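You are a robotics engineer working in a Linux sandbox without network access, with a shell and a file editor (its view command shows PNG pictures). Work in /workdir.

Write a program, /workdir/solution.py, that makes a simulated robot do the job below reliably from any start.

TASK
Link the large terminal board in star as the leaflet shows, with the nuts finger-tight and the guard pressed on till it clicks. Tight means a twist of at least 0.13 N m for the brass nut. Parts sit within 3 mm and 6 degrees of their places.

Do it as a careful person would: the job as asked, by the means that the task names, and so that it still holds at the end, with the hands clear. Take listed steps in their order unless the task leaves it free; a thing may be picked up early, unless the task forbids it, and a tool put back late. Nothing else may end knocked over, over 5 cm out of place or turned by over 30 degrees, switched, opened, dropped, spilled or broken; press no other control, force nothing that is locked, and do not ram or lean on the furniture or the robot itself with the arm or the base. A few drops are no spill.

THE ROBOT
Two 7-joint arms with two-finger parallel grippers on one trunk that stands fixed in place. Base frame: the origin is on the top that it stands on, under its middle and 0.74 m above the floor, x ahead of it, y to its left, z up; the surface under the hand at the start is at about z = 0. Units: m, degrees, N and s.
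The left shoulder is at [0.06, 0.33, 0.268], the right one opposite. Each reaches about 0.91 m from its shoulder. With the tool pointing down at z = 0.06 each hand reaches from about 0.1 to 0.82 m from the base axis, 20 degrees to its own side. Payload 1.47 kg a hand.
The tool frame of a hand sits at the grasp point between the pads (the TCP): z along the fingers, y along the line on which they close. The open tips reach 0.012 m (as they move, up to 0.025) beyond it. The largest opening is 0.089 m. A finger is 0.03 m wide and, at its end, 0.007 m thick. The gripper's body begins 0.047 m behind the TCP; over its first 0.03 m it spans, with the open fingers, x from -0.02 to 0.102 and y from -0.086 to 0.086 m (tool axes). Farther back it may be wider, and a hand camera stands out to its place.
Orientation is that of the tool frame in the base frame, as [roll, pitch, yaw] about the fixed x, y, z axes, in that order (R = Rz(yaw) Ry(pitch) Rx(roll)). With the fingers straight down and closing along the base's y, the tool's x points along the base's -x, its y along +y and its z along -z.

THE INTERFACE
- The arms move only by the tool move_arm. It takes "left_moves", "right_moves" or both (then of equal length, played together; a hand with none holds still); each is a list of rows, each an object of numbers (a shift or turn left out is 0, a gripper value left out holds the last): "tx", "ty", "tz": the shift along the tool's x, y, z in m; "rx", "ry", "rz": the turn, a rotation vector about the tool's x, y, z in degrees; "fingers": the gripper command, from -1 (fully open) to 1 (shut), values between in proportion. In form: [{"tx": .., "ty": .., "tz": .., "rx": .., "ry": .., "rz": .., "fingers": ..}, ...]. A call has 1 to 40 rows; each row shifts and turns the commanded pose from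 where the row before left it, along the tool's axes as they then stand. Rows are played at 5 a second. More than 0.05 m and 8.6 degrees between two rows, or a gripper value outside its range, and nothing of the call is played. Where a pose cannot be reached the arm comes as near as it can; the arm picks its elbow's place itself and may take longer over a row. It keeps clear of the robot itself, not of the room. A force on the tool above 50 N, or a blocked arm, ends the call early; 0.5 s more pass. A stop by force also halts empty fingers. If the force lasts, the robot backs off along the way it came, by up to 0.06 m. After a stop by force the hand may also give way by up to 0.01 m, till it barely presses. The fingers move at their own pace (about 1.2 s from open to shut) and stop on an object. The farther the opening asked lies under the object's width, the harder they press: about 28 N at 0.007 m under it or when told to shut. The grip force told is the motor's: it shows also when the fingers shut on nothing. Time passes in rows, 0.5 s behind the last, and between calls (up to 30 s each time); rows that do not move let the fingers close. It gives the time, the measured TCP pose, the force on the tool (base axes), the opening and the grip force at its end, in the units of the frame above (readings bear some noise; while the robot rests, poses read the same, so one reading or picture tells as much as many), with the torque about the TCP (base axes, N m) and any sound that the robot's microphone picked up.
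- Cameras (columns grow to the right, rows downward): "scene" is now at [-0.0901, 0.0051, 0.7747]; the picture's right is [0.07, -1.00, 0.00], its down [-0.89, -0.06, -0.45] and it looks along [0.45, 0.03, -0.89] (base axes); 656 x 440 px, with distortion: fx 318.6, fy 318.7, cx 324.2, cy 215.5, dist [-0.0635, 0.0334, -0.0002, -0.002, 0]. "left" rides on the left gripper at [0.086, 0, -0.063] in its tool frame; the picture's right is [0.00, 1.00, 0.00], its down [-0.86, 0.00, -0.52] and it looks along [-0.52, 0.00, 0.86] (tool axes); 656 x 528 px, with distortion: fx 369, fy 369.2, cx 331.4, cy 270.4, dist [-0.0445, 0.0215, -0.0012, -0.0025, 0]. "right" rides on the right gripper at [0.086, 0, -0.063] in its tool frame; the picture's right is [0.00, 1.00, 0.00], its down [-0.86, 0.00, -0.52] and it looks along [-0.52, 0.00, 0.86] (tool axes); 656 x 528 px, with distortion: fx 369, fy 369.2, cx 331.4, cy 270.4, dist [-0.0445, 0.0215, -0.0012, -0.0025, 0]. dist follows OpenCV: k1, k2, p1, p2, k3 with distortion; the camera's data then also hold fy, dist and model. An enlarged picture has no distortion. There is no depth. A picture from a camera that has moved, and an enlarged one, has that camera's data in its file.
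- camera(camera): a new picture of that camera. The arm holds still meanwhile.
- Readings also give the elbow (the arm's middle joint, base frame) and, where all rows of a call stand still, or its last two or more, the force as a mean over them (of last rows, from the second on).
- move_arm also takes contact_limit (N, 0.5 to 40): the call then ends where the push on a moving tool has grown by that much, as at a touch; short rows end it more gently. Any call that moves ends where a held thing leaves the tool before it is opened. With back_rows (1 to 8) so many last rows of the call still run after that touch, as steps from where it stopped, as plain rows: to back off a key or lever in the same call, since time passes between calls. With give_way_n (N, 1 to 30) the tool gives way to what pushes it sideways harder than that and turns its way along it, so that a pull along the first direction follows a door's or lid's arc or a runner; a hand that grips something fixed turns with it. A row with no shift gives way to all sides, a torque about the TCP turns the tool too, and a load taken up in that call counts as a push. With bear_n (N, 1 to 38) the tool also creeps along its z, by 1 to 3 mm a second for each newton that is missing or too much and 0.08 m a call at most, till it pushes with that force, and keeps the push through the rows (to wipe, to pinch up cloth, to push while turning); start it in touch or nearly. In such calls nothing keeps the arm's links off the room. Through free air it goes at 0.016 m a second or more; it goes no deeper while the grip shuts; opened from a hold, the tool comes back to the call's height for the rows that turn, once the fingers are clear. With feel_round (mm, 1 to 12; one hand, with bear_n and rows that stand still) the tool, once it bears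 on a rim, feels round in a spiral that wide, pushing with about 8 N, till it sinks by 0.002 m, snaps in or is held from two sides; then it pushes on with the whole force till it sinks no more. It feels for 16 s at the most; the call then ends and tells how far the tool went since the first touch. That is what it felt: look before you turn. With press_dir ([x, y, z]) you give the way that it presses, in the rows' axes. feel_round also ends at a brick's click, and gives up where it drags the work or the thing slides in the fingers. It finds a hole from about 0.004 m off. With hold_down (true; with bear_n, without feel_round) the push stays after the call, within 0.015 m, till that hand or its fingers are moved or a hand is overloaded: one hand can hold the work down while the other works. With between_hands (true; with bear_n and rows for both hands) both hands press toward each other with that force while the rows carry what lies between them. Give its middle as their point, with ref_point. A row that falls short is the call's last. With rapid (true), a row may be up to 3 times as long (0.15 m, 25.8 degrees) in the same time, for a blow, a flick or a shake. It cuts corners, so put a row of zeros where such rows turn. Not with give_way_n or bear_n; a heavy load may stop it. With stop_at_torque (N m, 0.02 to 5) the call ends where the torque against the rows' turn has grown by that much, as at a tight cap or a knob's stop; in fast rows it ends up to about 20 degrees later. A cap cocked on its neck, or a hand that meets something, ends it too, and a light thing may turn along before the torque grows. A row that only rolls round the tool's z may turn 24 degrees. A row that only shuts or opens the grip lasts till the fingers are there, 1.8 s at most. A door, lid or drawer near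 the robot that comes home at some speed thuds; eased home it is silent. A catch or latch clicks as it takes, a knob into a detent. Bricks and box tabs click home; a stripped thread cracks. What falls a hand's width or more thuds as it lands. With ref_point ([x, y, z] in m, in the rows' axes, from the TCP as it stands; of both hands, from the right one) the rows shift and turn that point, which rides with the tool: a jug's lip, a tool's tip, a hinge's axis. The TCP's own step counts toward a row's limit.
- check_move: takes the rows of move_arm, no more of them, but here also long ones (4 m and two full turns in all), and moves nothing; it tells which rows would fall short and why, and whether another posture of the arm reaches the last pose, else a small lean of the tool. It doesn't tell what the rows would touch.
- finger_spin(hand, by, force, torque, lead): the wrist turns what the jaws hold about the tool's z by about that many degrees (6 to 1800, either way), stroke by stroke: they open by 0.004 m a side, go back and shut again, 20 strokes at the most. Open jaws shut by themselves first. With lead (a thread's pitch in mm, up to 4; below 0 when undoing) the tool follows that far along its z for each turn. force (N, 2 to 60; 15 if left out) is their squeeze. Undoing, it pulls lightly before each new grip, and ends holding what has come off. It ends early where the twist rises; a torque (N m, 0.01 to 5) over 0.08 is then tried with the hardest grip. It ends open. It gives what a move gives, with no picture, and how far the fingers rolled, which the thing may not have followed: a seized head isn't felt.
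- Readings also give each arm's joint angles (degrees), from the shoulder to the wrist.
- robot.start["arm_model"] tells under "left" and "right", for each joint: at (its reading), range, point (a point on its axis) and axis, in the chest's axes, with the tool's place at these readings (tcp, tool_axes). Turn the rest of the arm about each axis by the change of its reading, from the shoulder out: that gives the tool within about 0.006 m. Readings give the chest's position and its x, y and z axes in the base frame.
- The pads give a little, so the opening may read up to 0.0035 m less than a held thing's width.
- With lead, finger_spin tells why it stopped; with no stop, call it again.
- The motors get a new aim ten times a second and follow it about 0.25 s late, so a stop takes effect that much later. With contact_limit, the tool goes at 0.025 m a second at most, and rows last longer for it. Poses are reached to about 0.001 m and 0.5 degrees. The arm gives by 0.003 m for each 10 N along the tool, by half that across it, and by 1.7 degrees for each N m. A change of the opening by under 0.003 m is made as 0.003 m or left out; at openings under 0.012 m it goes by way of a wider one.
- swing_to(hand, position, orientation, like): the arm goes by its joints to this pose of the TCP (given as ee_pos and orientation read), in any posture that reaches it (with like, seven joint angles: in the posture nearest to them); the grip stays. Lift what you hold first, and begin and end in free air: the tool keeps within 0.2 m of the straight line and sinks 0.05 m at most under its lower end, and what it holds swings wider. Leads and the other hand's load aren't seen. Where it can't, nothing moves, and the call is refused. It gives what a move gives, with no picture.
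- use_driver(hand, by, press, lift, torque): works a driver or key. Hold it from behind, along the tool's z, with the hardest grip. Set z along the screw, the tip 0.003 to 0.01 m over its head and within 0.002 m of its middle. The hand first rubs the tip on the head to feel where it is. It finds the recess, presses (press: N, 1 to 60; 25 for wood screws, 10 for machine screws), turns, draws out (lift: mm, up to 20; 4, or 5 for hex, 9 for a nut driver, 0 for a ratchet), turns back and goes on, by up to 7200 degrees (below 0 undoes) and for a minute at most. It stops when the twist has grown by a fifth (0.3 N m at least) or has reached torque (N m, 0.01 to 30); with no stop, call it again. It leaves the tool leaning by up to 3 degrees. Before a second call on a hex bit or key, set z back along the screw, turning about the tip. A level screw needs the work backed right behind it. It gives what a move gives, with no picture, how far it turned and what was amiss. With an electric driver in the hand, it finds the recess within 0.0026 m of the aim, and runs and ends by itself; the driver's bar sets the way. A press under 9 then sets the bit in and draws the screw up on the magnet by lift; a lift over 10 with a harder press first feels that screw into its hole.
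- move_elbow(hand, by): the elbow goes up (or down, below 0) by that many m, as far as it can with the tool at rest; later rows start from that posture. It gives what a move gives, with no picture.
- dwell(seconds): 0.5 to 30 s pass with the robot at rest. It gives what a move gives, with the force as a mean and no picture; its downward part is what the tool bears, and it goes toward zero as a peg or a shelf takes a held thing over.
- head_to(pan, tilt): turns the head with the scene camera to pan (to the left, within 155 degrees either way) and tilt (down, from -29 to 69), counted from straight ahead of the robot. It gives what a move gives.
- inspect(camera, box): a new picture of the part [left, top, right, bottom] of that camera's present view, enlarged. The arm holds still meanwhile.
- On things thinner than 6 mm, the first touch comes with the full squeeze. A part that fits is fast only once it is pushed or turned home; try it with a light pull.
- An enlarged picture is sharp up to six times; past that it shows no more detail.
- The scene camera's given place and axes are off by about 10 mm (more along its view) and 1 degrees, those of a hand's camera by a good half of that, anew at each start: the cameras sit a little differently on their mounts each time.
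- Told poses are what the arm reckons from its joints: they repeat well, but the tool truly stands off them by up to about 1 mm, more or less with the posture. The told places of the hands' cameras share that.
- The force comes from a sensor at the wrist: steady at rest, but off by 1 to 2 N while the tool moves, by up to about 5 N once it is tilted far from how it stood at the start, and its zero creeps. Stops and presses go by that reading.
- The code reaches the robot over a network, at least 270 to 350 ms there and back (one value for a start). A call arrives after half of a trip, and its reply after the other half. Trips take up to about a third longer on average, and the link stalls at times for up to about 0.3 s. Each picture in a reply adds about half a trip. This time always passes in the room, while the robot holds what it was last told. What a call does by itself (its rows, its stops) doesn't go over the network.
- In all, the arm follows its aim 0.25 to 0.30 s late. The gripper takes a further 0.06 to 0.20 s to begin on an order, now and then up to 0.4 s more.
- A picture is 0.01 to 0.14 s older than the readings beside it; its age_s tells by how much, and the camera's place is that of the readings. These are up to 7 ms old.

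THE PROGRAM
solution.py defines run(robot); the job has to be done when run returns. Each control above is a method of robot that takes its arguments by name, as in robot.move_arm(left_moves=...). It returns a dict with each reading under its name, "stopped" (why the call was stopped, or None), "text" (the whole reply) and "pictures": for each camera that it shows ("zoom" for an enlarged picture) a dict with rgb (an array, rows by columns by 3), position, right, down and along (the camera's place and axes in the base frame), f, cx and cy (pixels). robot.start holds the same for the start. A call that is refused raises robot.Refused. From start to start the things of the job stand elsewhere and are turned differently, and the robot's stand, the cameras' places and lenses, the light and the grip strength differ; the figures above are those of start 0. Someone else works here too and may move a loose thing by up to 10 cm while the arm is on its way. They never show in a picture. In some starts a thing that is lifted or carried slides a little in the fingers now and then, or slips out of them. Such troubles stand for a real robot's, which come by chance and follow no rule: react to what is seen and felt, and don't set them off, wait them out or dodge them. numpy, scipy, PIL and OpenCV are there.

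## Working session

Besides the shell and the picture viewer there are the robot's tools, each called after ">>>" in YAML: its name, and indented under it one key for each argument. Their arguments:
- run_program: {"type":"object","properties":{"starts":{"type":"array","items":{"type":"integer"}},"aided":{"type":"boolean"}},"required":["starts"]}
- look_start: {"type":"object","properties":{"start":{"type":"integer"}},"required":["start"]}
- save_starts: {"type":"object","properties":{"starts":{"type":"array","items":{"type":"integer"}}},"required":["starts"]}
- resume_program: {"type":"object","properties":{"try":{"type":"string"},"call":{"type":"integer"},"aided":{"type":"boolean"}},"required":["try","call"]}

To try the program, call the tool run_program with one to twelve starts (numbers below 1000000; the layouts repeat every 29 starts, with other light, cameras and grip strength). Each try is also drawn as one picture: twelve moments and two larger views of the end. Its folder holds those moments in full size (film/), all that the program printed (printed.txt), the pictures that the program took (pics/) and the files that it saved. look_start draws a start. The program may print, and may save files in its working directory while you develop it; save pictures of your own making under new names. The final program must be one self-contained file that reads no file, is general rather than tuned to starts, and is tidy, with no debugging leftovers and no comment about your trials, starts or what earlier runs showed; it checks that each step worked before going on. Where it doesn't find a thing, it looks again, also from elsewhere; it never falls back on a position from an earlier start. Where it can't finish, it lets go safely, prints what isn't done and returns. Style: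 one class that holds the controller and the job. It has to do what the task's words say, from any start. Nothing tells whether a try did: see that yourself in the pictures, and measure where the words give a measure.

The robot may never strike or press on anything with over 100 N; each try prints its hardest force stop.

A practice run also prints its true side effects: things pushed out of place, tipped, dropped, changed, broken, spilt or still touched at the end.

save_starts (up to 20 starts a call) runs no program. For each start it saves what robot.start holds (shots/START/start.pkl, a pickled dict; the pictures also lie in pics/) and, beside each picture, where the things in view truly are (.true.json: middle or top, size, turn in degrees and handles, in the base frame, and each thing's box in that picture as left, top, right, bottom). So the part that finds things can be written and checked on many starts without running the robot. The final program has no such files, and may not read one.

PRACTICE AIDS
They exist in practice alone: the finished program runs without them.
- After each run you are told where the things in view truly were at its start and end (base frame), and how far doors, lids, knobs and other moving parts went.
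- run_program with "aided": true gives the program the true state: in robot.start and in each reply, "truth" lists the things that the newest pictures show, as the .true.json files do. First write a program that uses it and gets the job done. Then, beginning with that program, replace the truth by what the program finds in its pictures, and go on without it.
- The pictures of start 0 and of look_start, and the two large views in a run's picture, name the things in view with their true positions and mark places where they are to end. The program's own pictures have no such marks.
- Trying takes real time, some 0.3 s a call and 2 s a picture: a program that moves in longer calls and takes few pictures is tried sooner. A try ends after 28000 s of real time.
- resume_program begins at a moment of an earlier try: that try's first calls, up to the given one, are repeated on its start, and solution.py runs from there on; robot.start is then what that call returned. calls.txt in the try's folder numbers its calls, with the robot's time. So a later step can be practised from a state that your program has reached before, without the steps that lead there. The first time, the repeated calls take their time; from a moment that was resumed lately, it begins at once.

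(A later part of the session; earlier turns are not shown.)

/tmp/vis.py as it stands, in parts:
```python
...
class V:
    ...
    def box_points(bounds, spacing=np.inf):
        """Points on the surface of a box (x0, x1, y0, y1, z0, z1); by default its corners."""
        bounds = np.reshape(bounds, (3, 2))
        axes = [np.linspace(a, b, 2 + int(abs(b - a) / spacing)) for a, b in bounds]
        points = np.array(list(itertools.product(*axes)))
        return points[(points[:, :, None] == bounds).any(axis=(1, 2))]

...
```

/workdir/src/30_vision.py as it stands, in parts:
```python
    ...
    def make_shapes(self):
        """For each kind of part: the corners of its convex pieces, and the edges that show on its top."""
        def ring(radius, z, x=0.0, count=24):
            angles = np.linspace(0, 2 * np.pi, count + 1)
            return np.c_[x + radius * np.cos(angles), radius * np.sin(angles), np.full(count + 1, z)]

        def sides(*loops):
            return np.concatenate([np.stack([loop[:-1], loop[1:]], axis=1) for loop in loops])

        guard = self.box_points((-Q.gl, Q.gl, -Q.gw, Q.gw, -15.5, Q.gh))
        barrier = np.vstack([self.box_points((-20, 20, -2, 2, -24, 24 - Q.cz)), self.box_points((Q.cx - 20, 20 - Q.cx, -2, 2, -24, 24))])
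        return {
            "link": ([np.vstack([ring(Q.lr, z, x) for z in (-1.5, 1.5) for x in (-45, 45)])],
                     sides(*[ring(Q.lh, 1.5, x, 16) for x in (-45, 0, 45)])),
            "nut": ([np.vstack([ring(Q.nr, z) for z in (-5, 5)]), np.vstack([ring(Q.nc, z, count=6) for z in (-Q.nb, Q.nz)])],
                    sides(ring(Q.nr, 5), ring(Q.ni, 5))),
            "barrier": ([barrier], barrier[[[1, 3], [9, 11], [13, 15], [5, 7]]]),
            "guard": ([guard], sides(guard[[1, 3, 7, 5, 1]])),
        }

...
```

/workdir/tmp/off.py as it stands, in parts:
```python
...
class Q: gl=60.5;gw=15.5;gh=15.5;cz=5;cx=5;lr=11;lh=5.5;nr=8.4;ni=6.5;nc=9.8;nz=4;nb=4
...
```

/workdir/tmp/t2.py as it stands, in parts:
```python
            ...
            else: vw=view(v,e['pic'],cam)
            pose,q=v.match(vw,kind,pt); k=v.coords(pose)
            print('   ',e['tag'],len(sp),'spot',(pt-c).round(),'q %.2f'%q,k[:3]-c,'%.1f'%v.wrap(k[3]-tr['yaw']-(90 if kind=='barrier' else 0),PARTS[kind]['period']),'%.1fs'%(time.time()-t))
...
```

```bash
cd /workdir && python3 - <<'E'
p='src/30_vision.py'; s=open(p).read()
s=s.replace("(-Q.gl, Q.gl, -Q.gw, Q.gw, -15.5, Q.gh)","(-60.3, 60.3, -15.5, 15.5, -15.5, 15.5)")
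s=s.replace("24 - Q.cz)), self.box_points((Q.cx - 20, 20 - Q.cx, -2, 2, -24, 24))","19)), self.box_points((-15, 15, -2, 2, -24, 24))")
s=s.replace("Q.lr","11").replace("Q.lh","5.35").replace("Q.nr","8.4").replace("Q.nc","9.8").replace("(-Q.nb, Q.nz)","(-4.2, 3.9)").replace("Q.ni","6.35")
open(p,'w').write(s)
p='tmp/t2.py'; s=open(p).read()
s=s.replace("pose,q=v.match","q,pose=v.match")
open(p,'w').write(s)
E
grep -n "Q\." src/30_vision.py; cd tmp && time python3 t2.py 2>&1 | head -90
```

```text
9 left [10, 9, 9, 8] [10, 9, 9, 8] 4 miss 0.17 [ 0.66 -0.39  0.14] [-0.76 -0.21  2.27 -0.42  0.32  0.46] 0.4s
    star link 1 spot [23.  2. -0.] q 0.88 [ 0.41 -0.24 -0.5 ] 0.1 0.7s
    brass nut 5 spot [-1.  5.  0.] q 0.66 [ 0.49  0.34 -0.  ] 1.6 0.2s
    nutzoom 5 spot [-1.  5.  0.] q 0.88 [ 0.43  0.29 -0.01] 0.4 0.4s
    brass nut 10 spot [3. 4. 0.] q 0.73 [ 0.88 -0.05 -0.  ] 1.0 0.2s
    nutzoom 10 spot [3. 4. 0.] q 0.92 [ 0.75 -0.05 -0.01] 0.0 0.4s
9 right [10, 9, 9, 7] [10, 9, 9, 7] 4 miss 0.15 [-0.22 -0.44  0.18] [ 2.48  2.97  4.26 -0.23  0.42 -0.03] 0.4s
    finger guard 1 spot [-5. -3. -0.] q 0.84 [-0.17 -0.47 -0.5 ] -0.3 0.3s
21 left [10, 9, 9, 8] [10, 9, 9, 8] 4 miss 0.20 [-0.74 -0.17  0.06] [ 4.7  -1.83  1.73  0.05  0.61  0.12] 0.4s
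    star link 3 spot [ 1.  0. -0.] q 0.76 [-1.3  -0.15 -1.23] 0.1 0.7s
    brass nut 23 spot [1. 4. 0.] q 0.61 [-1.1   0.27 -0.  ] 0.1 0.3s
    nutzoom 23 spot [1. 4. 0.] q 0.89 [-1.2   0.24 -0.01] -0.1 0.5s
    brass nut 3 spot [0. 3. 0.] q 0.67 [-0.27 -0.03 -0.  ] 0.1 0.2s
    nutzoom 3 spot [0. 3. 0.] q 0.90 [-0.4  -0.06 -0.01] 0.2 0.5s
    brass nut 16 spot [-5.  1.  0.] q 0.66 [-1.17  0.02 -0.  ] -0.3 0.2s
    nutzoom 16 spot [-5.  1.  0.] q 0.83 [-1.11 -0.13 -0.  ] -0.1 0.4s
21 right [9, 9, 9, 9] [9, 9, 9, 9] 3 miss 0.19 [-0.21  0.94 -0.04] [-4.98  0.46 -4.   -0.18  0.25  0.81] 0.4s
    finger guard 2 spot [-4.  2. -0.] q 0.71 [-0.28 -0.21 -0.5 ] -0.1 0.3s
16 left [10, 9, 9, 9] [10, 9, 9, 9] 4 miss 0.17 [ 0.03  0.45 -0.1 ] [ -1.92  -0.44 -10.34   0.35   0.    -0.21] 0.4s
    star link 2 spot [-6.  6. -0.] q 0.87 [-0.17  0.42 -0.5 ] -0.1 0.6s
    brass nut 5 spot [-4.  2.  0.] q 0.55 [-0.22  0.79 -0.  ] 1.8 0.3s
    nutzoom 5 spot [-4.  2.  0.] q 0.80 [-0.35  0.79 -0.  ] -0.2 0.5s
    brass nut 8 spot [0. 4. 0.] q 0.59 [ 0.05  0.41 -0.  ] 1.0 0.2s
    nutzoom 8 spot [0. 4. 0.] q 0.90 [-0.12  0.35 -0.  ] 0.0 0.4s
    brass nut 6 spot [3. 3. 0.] q 0.66 [ 0.52  0.65 -0.  ] -0.2 0.3s
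    nutzoom 6 spot [3. 3. 0.] q 0.89 [ 0.42  0.87 -0.  ] 0.3 0.5s
16 right [9, 9, 9, 8] [9, 9, 9, 8] 3 miss 0.13 [ 0.6  -0.06 -0.04] [-0.61  0.41  0.9   0.27  0.28 -0.29] 0.4s
    phase barrier 4 spot [-4.  0.  0.] q 0.81 [ 0.89 -0.13 -0.  ] -0.6 0.3s
    phase barrier 2 spot [-6.  0.  0.] q 0.83 [ 0.93 -0.16 -0.  ] -0.9 0.3s
    finger guard 2 spot [ 9.  3. -0.] q 0.78 [ 0.57 -0.29 -0.49] -0.3 0.3s
27 left [6, 9, 9, 8] [9, 9, 9, 8] 3 miss 0.14 [-0.33 -0.37 -0.24] [ 7.03 -5.92 13.9   0.46  0.04 -0.1 ] 0.4s
    star link 1 spot [ 6.  2. -0.] q 0.87 [-0.38 -0.33 -0.5 ] -0.2 0.7s
    brass nut 5 spot [-0.  4.  0.] q 0.75 [-0.36 -0.34 -0.  ] 1.0 0.3s
    nutzoom 5 spot [-0.  4.  0.] q 0.92 [-0.48 -0.28 -0.  ] -0.3 0.5s
    brass nut 8 spot [-3.  4.  0.] q 0.64 [ 0.35  0.13 -0.  ] 1.4 0.3s
    nutzoom 8 spot [-3.  4.  0.] q 0.82 [-0.03 -0.07 -0.  ] 0.5 0.5s
27 right [9, 9, 9, 8] [9, 9, 9, 8] 3 miss 0.16 [-1.35  0.62  0.08] [ 2.82  6.93  3.18  0.02  0.4  -0.53] 0.4s
    phase barrier 2 spot [4. 2. 0.] q 0.50 [-1.2   0.62  0.  ] -0.1 0.3s
    phase barrier 2 spot [2. 0. 0.] q 0.71 [-0.92  0.61  0.  ] 1.7 0.2s
    finger guard 1 spot [-7. -1. -0.] q 0.73 [-1.23  0.46  0.47] 0.6 0.3s
10 left [9, 9, 9, 9] [9, 9, 9, 9] 3 miss 0.13 [-0.2   1.04  0.01] [ 3.28  3.32 -4.7   0.51  0.37 -0.43] 0.4s
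    star link 1 spot [20.  2. -0.] q 0.91 [-0.45  0.78 -0.5 ] 0.0 0.6s
    brass nut 11 spot [-3.  5.  0.] q 0.61 [-1.23  1.14 -0.  ] 1.2 0.2s
    nutzoom 11 spot [-3.  5.  0.] q 0.87 [-1.38  1.11 -0.  ] 0.1 0.4s
    brass nut 5 spot [-3.  4.  0.] q 0.60 [-0.25  0.74 -0.  ] 0.3 0.2s
    nutzoom 5 spot [-3.  4.  0.] q 0.87 [-0.34  0.71 -0.01] -0.2 0.4s
    brass nut 7 spot [-3.  4.  0.] q 0.60 [-0.52  0.61 -0.  ] 1.8 0.2s
    nutzoom 7 spot [-3.  4.  0.] q 0.89 [-0.62  0.55 -0.  ] 0.3 0.4s
    finger guard 2 spot [ 5.  5. -0.] q 0.83 [-0.17  1.25  0.24] -0.0 0.3s
10 right [9, 9, 9, 9] [9, 9, 9, 9] 3 miss 0.19 [ 1.42  0.83 -0.01] [-0.04 -2.02  8.81 -0.59 -0.13 -0.02] 0.4s
    phase barrier 2 spot [10.  0.  0.] q 0.83 [1.73 0.16 0.  ] -0.4 0.2s
    phase barrier 2 spot [10.  0.  0.] q 0.87 [1.58 0.16 0.  ] -0.7 0.2s
4 left [9, 9, 9, 9] [9, 9, 9, 9] 3 miss 0.12 [-1.49 -0.07  0.34] [-3.89 -1.93 -3.6  -0.17  0.2  -0.05] 0.4s
    star link 1 spot [17.  6. -0.] q 0.91 [-1.43 -0.18 -0.5 ] 0.3 0.6s
    brass nut 5 spot [-4.  4.  0.] q 0.54 [-2.14 -0.01 -0.  ] 3.6 0.2s
    nutzoom 5 spot [-4.  4.  0.] q 0.86 [-2.2  -0.07 -0.  ] 0.1 0.4s
    brass nut 4 spot [-2.  3.  0.] q 0.56 [-1.44  0.   -0.  ] 3.1 0.2s
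    nutzoom 4 spot [-2.  3.  0.] q 0.86 [-1.57  0.09 -0.  ] 0.2 0.4s
    brass nut 9 spot [2. 4. 0.] q 0.68 [-1.1  -0.04 -0.  ] 2.4 0.2s
    nutzoom 9 spot [2. 4. 0.] q 0.92 [-1.39 -0.17 -0.  ] 0.6 0.4s
4 right [9, 9, 9, 9] [9, 9, 9, 9] 3 miss 0.15 [-0.34  0.69 -0.34] [-1.33 -3.92  1.05  0.26 -0.47  0.49] 0.4s
    phase barrier 2 spot [7. 0. 0.] q 0.88 [-0.27  0.8   0.  ] -0.3 0.2s
    phase barrier 2 spot [1. 0. 0.] q 0.86 [-0.24  0.97  0.  ] -0.5 0.2s
    finger guard 1 spot [-3. -3. -0.] q 0.87 [-1.14  0.19 -0.5 ] -0.5 0.2s
[46.1 45.  36.3] 47 [-0.03 -0.06 -0.03] [0.04 0.04]
[46.1  0.  36.3] 48 [ 0.04 -0.03  0.01] [0.04 0.04]
[ 46.1 -45.   36.3] 45 [-0.01  0.11  0.05] [0.06 0.05]
[-47.   45.   36.3] 48 [ 0.03  0.05 -0.05] [0.04 0.05]
[-47.    0.   36.3] 48 [-0.13 -0.03 -0.01] [0.06 0.05]
[-47.  -45.   36.3] 48 [-0.11  0.13  0.02] [0.07 0.06]
[72.  90.1 38.2] 30 [ 0.05 -0.07  0.06] [0.08 0.09]
[ 72.  -90.1  38.2] 28 [0.09 0.02 0.04] [0.18 0.13]
[-72.   90.1  38.2] 42 [ 0.04 -0.02 -0.04] [0.09 0.08]
[-72.  -90.1  38.2] 45 [ 0.01 -0.12 -0.08] [0.12 0.1 ]
real	0m20.984s
user	0m20.601s
sys	0m0.565s
```

```bash
cd /workdir && cat runs/008_start1/calls.txt | cut -c1-150 | sed -n 45,135p | grep -n -i "camera\|inspect" | head -30; ls runs/007_start1/pics/*.png; cat tmp/mont.py; python3 tmp/mont.py tmp/a.png 4 runs/007_start1/pics/0[1-9]*_*.png runs/008_start1/pics/{057,065,098,100,121,123}*.png
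```

```text
1:45 91.9 s camera
7:51 104.9 s camera
11:55 114.9 s camera
15:59 124.7 s camera
19:63 180.2 s camera
20:64 180.6 s inspect
24:68 188.0 s camera
29:73 195.5 s camera
33:77 202.5 s camera
35:79 205.9 s camera
37:81 209.0 s camera
40:84 212.6 s camera
43:87 217.5 s camera
47:91 225.1 s camera
51:95 232.7 s camera
53:97 238.4 s camera
55:99 241.2 s camera
57:101 243.9 s camera
59:103 246.5 s camera
61:105 249.2 s camera
runs/007_start1/pics/000_left.png
runs/007_start1/pics/000_right.png
runs/007_start1/pics/000_scene.png
runs/007_start1/pics/003_left.png
runs/007_start1/pics/008_left.png
runs/007_start1/pics/011_left.png
runs/007_start1/pics/015_left.png
runs/007_start1/pics/016_zoom.png
runs/007_start1/pics/019_left.png
runs/007_start1/pics/022_left.png
runs/007_start1/pics/027_left.png
runs/007_start1/pics/031_left.png
runs/007_start1/pics/034_left.png
runs/007_start1/pics/037_zoom.png
runs/007_start1/pics/042_left.png
runs/007_start1/pics/043_zoom.png
runs/007_start1/pics/046_left.png
runs/007_start1/pics/047_zoom.png
runs/007_start1/pics/050_left.png
runs/007_start1/pics/051_zoom.png
import sys,cv2,numpy as np
out=sys.argv[1]; cols=int(sys.argv[2]); fs=sys.argv[3:]
ims=[]
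for f in fs:
    rot=f.endswith('@'); f=f.rstrip('@')
    i=cv2.imread(f)
    if rot: i=i[::-1,::-1].copy()
    cv2.putText(i,f.split('/')[-1],(4,14),0,0.5,(0,255,255),1)
    ims.append(i)
H=max(i.shape[0] for i in ims);W=max(i.shape[1] for i in ims)
ims=[cv2.copyMakeBorder(i,0,H-i.shape[0],0,W-i.shape[1],0) for i in ims]
while len(ims)%cols: ims.append(np.zeros_like(ims[0]))
cv2.imwrite(out,np.vstack([np.hstack(ims[k:k+cols]) for k in range(0,len(ims),cols)]))
```

```bash
cd /workdir && python3 tmp/mont.py tmp/a.png 3 runs/007_start1/pics/{015_left,016_zoom,042_left,043_zoom}.png runs/008_start1/pics/{093_right,098_right,121_right,123_right,129_right}.png
```

```text
(no output)
```

View /workdir/tmp/a.png

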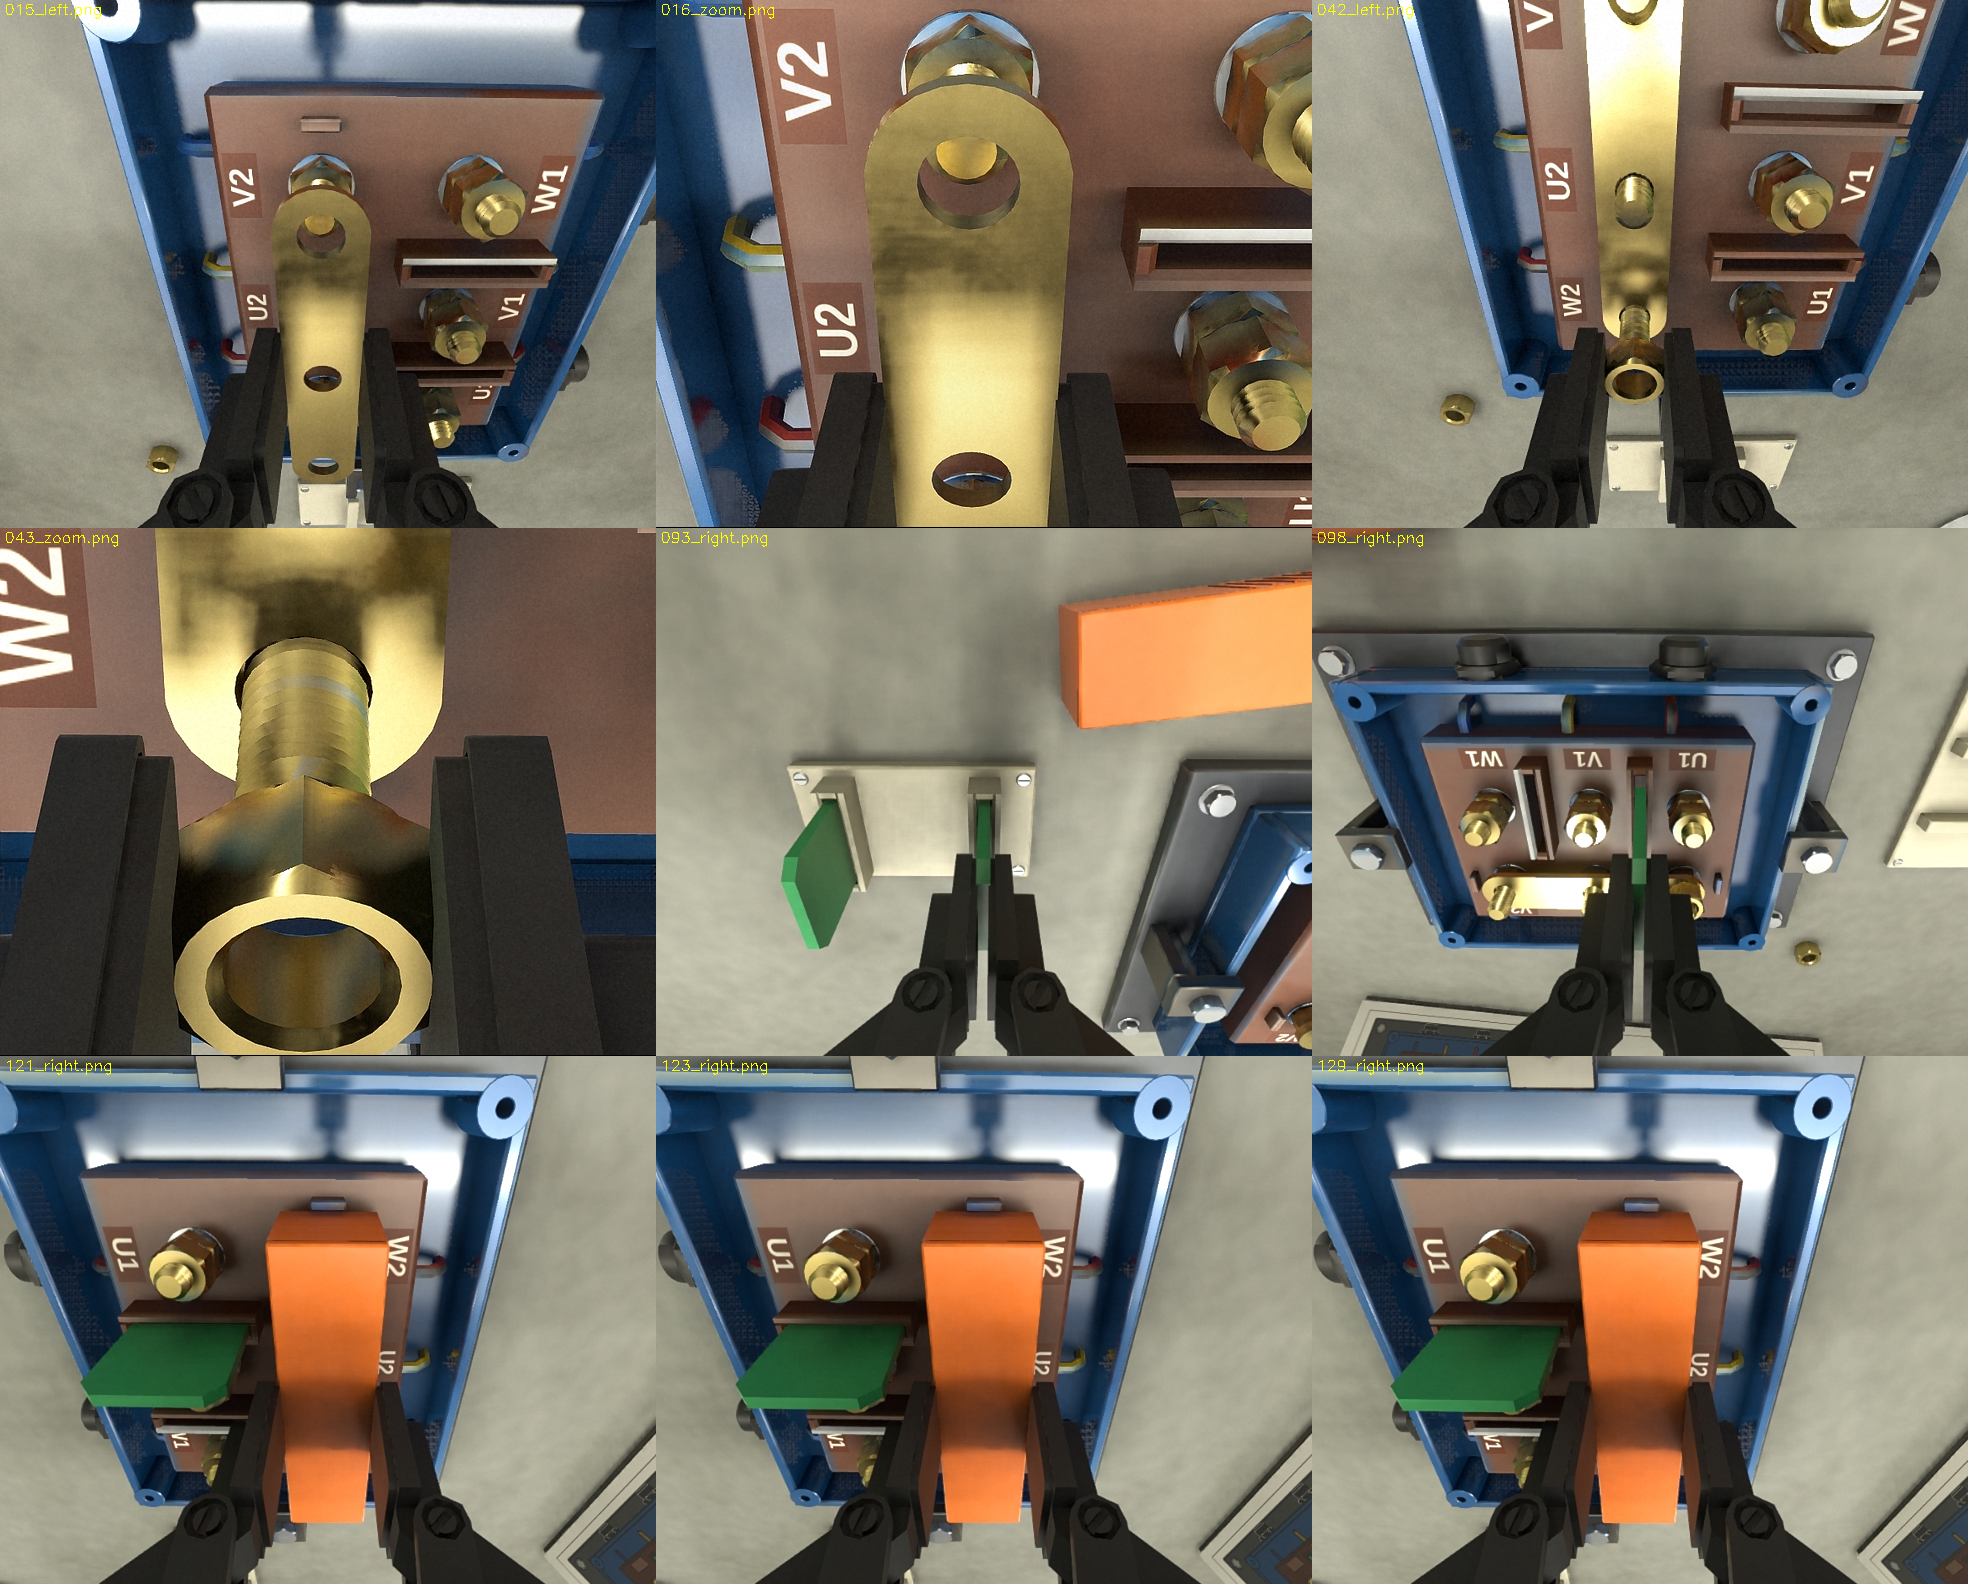

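```bash
cd /workdir && cut -c1-220 runs/008_start1/printed.txt | tail -62
```

```text
turn t 102.8 p [382.1  45.4  79.5] err [-0.7  0.4 -2.1] [ 0.3 -0.2 40.2] F [-0.2, 2.1, 0.4] [0.03, 0.06, 0.0] w 0.0172 16.6 q7 -13.9 []
    [74.9, 8.0, -33.3, 136.2, 7.2, 37.5, -13.9]
turn t 104.6 p [383.   45.5  79.1] err [ 0.2  0.5 -2.5] [ -0.1  -0.1 -59.9] F [-0.7, 3.2, 0.8] [-0.01, -0.01, 0.02] w 0.0172 16.4 q7 -112.8 []
    [68.0, 7.7, -26.5, 136.0, 5.6, 37.4, -112.8]
TRUTH [('brass nut', [0.383, 0.045, 0.057], 90.0, 0), ('brass nut', [0.154, 0.057, 0.005], 142.0, 0), ('brass nut', [0.489, 0.15, 0.005], -111.0, 0)]
back t 108.9 p [382.7  45.   78.7] err [-0.1  0.  -2.9] [  -0.4   -0.7 -119.7] F [0.1, -0.2, -0.1] [0.02, 0.02, 0.0] w 0.0256 0.0 q7 172.5 []
    [108.5, 17.6, -66.9, 135.4, 25.9, 40.2, 172.5]
shut t 111.2 p [382.7  45.1  78.6] err [-0.1  0.1 -3. ] [  -0.3   -0.6 -119.9] F [0.2, -0.1, 0.0] [0.04, 0.0, 0.0] w 0.0172 16.3 q7 172.4 []
    [108.4, 17.6, -66.8, 135.4, 25.7, 40.2, 172.4]
turn t 114.6 p [382.8  45.3  77.1] err [ 0.   0.3 -4.5] [ -0.1  -0.1 -60.1] F [0.7, 1.2, -0.1] [0.0, 0.0, 0.02] w 0.0172 16.7 q7 -112.9 []
    [65.8, 7.8, -24.3, 136.1, 5.4, 37.1, -112.9]
TRUTH [('brass nut', [0.383, 0.045, 0.056], 150.0, 0), ('brass nut', [0.154, 0.057, 0.005], 142.0, 0), ('brass nut', [0.489, 0.15, 0.005], -111.0, 0)]
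back t 118.9 p [382.6  45.2  77.8] err [-0.2  0.2 -3.8] [  -0.3   -0.5 -119.6] F [0.1, -0.2, -0.3] [0.03, 0.02, 0.0] w 0.0256 0.1 q7 169.6 []
    [111.3, 20.6, -69.8, 135.0, 30.0, 41.6, 169.6]
shut t 120.9 p [382.4  45.3  77.6] err [-0.4  0.3 -4. ] [  -0.3   -0.3 -119.9] F [0.1, 0.0, 0.1] [0.01, 0.01, -0.01] w 0.0168 16.0 q7 169.5 []
    [111.2, 20.6, -69.7, 135.0, 29.8, 41.6, 169.5]
turn t 124.4 p [382.5  45.2  76.2] err [-0.3  0.2 -5.4] [  0.1  -0.3 -59.6] F [0.2, -0.4, -0.1] [0.04, 0.02, -0.01] w 0.0172 16.5 q7 -112.5 []
    [68.2, 8.0, -26.5, 136.3, 5.7, 36.7, -112.5]
TRUTH [('brass nut', [0.382, 0.045, 0.055], -149.0, 0), ('brass nut', [0.154, 0.057, 0.005], 142.0, 0), ('brass nut', [0.489, 0.15, 0.005], -111.0, 0)]
back t 129.0 p [382.6  44.8  75.6] err [-0.2 -0.2 -6. ] [  -0.5   -0.4 -119.5] F [-0.1, 0.0, 0.0] [0.0, -0.03, 0.0] w 0.0256 0.1 q7 168.4 []
    [111.6, 21.9, -70.2, 134.8, 32.0, 42.0, 168.4]
mid t 131.0 p [382.8  45.3  76.3] err [ 0.   0.3 -5.3] [  0.6  -0.1 120.1] F [0.3, -0.1, -0.1] [0.01, 0.04, 0.01] w 0.0256 0.1 q7 60.9 []
    [91.1, 11.2, -49.5, 135.8, 14.0, 37.9, 60.9]
finger_spin{'hand': 'left', 'by': 1000, 'lead': 1.5, 'torque': 0.2} t 179.9 p [382.5  45.2  73.3] err [-0.3  0.2 -8.3] [-0.3 -0.  45.3] F [0.0, 0.0, -0.2] [-0.02, 0.0, 0.01] w 0.0264 0.1 q7 -4.2 ['fingers rolled: 657.0',
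TRUTH [('brass nut', [0.383, 0.045, 0.052], -106.0, 0), ('brass nut', [0.154, 0.057, 0.005], 142.0, 0), ('brass nut', [0.489, 0.15, 0.005], -111.0, 0)]
go {} t 182.6 p [382.6  45.1 200.3] err [0.1 0.1 0.3] [ 0.  -0.1  0. ] F [-0.1, -0.2, 0.0] [0.01, -0.02, 0.01] w 0.0264 0.1 q7 -3.9 []
go {} t 185.3 p [349.9 300.9 249.9] err [-0.1  0.9 -0.1] [-0.1  0.1  0.2] F [-0.1, -0.3, 0.0] [0.04, -0.02, 0.01] w 0.0264 0.2 q7 -41.8 []
go {} t 187.7 p [ 294.2 -202.3  140.4] err [-0.8 -0.3  0.4] [ 0.   0.3 -0.1] F [0.6, 0.6, -0.1] [-0.07, 0.06, -0.01] w 0.02 0.0 q7 -115.8 []
go {} t 189.6 p [ 294.4 -202.3   90.5] err [-0.6 -0.3  0.5] [-0.1  0.  -0.1] F [0.5, 0.4, -0.4] [-0.06, 0.07, 0.01] w 0.02 0.0 q7 -114.4 []
go {} t 190.9 p [ 295.  -202.4   90.2] err [ 0.  -0.4  0.2] [-0.   0.  -0.1] F [0.5, 0.2, -0.2] [-0.04, 0.08, 0.01] w 0.02 0.1 q7 -114.5 []
go {'contact_limit': 4} t 193.5 p [ 295.  -202.2   64. ] err [ 0.  -0.2  0. ] [-0.1  0.  -0.1] F [0.4, 0.3, -0.2] [-0.04, 0.06, 0.0] w 0.02 0.0 q7 -112.9 []
grip 0.0000 t 195.2 p [ 295.  -202.1   64. ] err [ 0.  -0.1  0. ] [-0.   0.  -0.1] F [0.4, 0.4, -0.4] [-0.06, 0.06, 0.0] w 0.004 26.2 q7 -112.9 []
go {} t 198.2 p [ 294.6 -202.3  150.4] err [-0.4 -0.3  0.4] [-0.   0.  -0.1] F [0.5, 0.1, -0.5] [-0.02, 0.07, 0.0] w 0.004 25.7 q7 -115.9 []
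go {} t 200.7 p [335.5  23.5 151.2] err [0.5 1.  1.2] [-0.1 -0.2  0.1] F [1.0, 0.7, -0.4] [-0.11, 0.15, 0.01] w 0.004 25.5 q7 -117.7 []
go {} t 202.2 p [334.7  22.8 112.4] err [-0.3  0.3 -0.6] [-0.1 -0.1 -0. ] F [0.5, 0.3, -0.3] [-0.06, 0.07, 0.0] w 0.004 25.7 q7 -111.2 []
TRUTH [('phase barrier', [0.335, 0.023, 0.079], -90.0, 0), ('phase barrier', [0.295, -0.258, 0.03], -90.0, 0)]
go {'contact_limit': 6} t 205.6 p [334.9  22.9 105.3] err [-0.1  0.4 25.3] [-0.1 -0.1 -0. ] F [0.7, 0.0, 0.4] [-0.1, 0.07, 0.01] w 0.004 26.1 q7 -108.5 ["stopped in row 11 (right hand): the force on the tool changed by a
TRUTH [('phase barrier', [0.335, 0.023, 0.072], -90.0, 0), ('phase barrier', [0.295, -0.258, 0.03], -90.0, 0)]
go {'bear_n': 15} t 208.7 p [335.2  23.4  93.6] err [  0.3   0.5 -11.7] [-0.2  0.1  0.1] F [-3.0, -3.8, 13.8] [-0.24, 0.26, -0.02] w 0.004 25.0 q7 -106.6 []
TRUTH [('phase barrier', [0.335, 0.023, 0.06], -90.0, 1), ('phase barrier', [0.295, -0.258, 0.03], -90.0, 0)]
grip 0.0140 t 211.0 p [335.1  23.2  93.6] err [  0.2   0.3 -11.7] [-0.3  0.1  0.1] F [0.6, 0.2, -0.2] [-0.04, 0.08, -0.01] w 0.014 0.1 q7 -106.5 []
go {} t 212.3 p [334.9  22.8 142.2] err [ -0.1   0.3 -17.8] [ 0.3 -0.   0. ] F [0.6, 0.2, -0.4] [-0.05, 0.08, 0.0] w 0.014 0.0 q7 -112.9 []
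TRUTH [('phase barrier', [0.335, 0.023, 0.06], -90.0, 0), ('phase barrier', [0.295, -0.258, 0.03], -90.0, 0)]
go {} t 216.0 p [ 219.2 -116.8  122.6] err [  0.2   0.2 -17.4] [-0.1 -0.1  0. ] F [0.5, 0.7, -0.3] [-0.11, 0.06, 0.01] w 0.05 0.1 q7 -22.9 []
go {} t 217.2 p [ 219.2 -117.2  140.4] err [ 0.2 -0.2  0.4] [-0.1 -0.1  0.1] F [0.7, 0.4, -0.5] [-0.07, 0.09, 0.0] w 0.05 0.1 q7 -22.4 []
go {} t 219.3 p [ 219.2 -117.3   70.2] err [ 0.2 -0.3  0.2] [-0.   0.2  0. ] F [0.5, 0.3, -0.4] [-0.06, 0.06, 0.0] w 0.05 0.0 q7 -23.2 []
go {'contact_limit': 4} t 222.4 p [ 219.1 -117.2   40.9] err [ 0.1 -0.2  0.9] [0.1 0.2 0. ] F [0.6, 0.3, -0.1] [-0.05, 0.07, 0.0] w 0.05 0.2 q7 -24.5 []
grip 0.0220 t 224.8 p [ 219.  -117.1   41. ] err [ 0.  -0.1  1. ] [0.1 0.2 0. ] F [0.8, 0.3, 0.0] [-0.04, 0.1, 0.0] w 0.0304 27.3 q7 -24.6 []
go {} t 228.5 p [ 219.3 -117.7  160.7] err [ 0.3 -0.7  0.7] [0.1 0.2 0. ] F [0.7, 0.3, -0.7] [-0.05, 0.1, 0.0] w 0.0304 27.4 q7 -22.8 []
go {} t 230.9 p [382.6   0.2 159.6] err [ 0.1  0.2 -0.4] [-0.1 -0.2  0.2] F [0.7, 0.3, -0.5] [-0.06, 0.1, 0.0] w 0.0304 27.4 q7 -48.8 []
go {} t 232.4 p [383.1  -0.4 108. ] err [ 0.6 -0.4  0. ] [-0.1 -0.1  0.2] F [0.7, 0.5, -0.3] [-0.08, 0.11, 0.0] w 0.0304 27.4 q7 -56.3 []
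TRUTH [('finger guard', [0.383, 0.0, 0.072], -90.0, 1)]
go {'contact_limit': 4} t 238.1 p [382.2  -0.4  89.1] err [-0.3 -0.4 19.1] [-0.2 -0.1  0.2] F [0.3, 0.2, 0.7] [-0.12, 0.13, 0.0] w 0.0304 27.4 q7 -58.6 ["stopped in row 22 (right hand): the force on the tool changed by a
TRUTH [('finger guard', [0.383, 0.0, 0.053], -90.0, 0)]
go {'bear_n': 6} t 240.8 p [382.3  -0.1  88.7] err [ 0.1  0.3 -0.4] [-0.2 -0.  -0. ] F [-1.7, -1.3, 5.3] [-0.28, 0.13, 0.0] w 0.0304 26.9 q7 -58.4 []
TRUTH [('finger guard', [0.383, 0.0, 0.053], -90.0, 0)]
go {'bear_n': 10} t 243.6 p [382.4   0.1  88.7] err [ 0.2  0.5 -0.4] [-0.3  0.1 -0. ] F [-3.7, -3.2, 10.4] [-0.34, 0.17, 0.0] w 0.0304 27.1 q7 -58.4 []
TRUTH [('finger guard', [0.383, 0.0, 0.053], -90.0, 0)]
go {'bear_n': 15} t 246.3 p [382.8   0.3  88.4] err [ 0.6  0.7 -0.7] [-0.3  0.1 -0. ] F [-5.5, -4.9, 15.5] [-0.4, 0.21, 0.0] w 0.0304 26.4 q7 -58.5 []
TRUTH [('finger guard', [0.383, 0.001, 0.053], -90.0, 0)]
go {'bear_n': 22} t 248.9 p [382.3  -0.2  87.4] err [ 0.1  0.2 -1.7] [-0.2  0.2 -0. ] F [-9.5, -7.6, 21.9] [-0.39, 0.25, -0.01] w 0.0304 27.0 q7 -58.6 ['heard: snap']
TRUTH [('finger guard', [0.383, 0.0, 0.052], -90.0, 0)]
```

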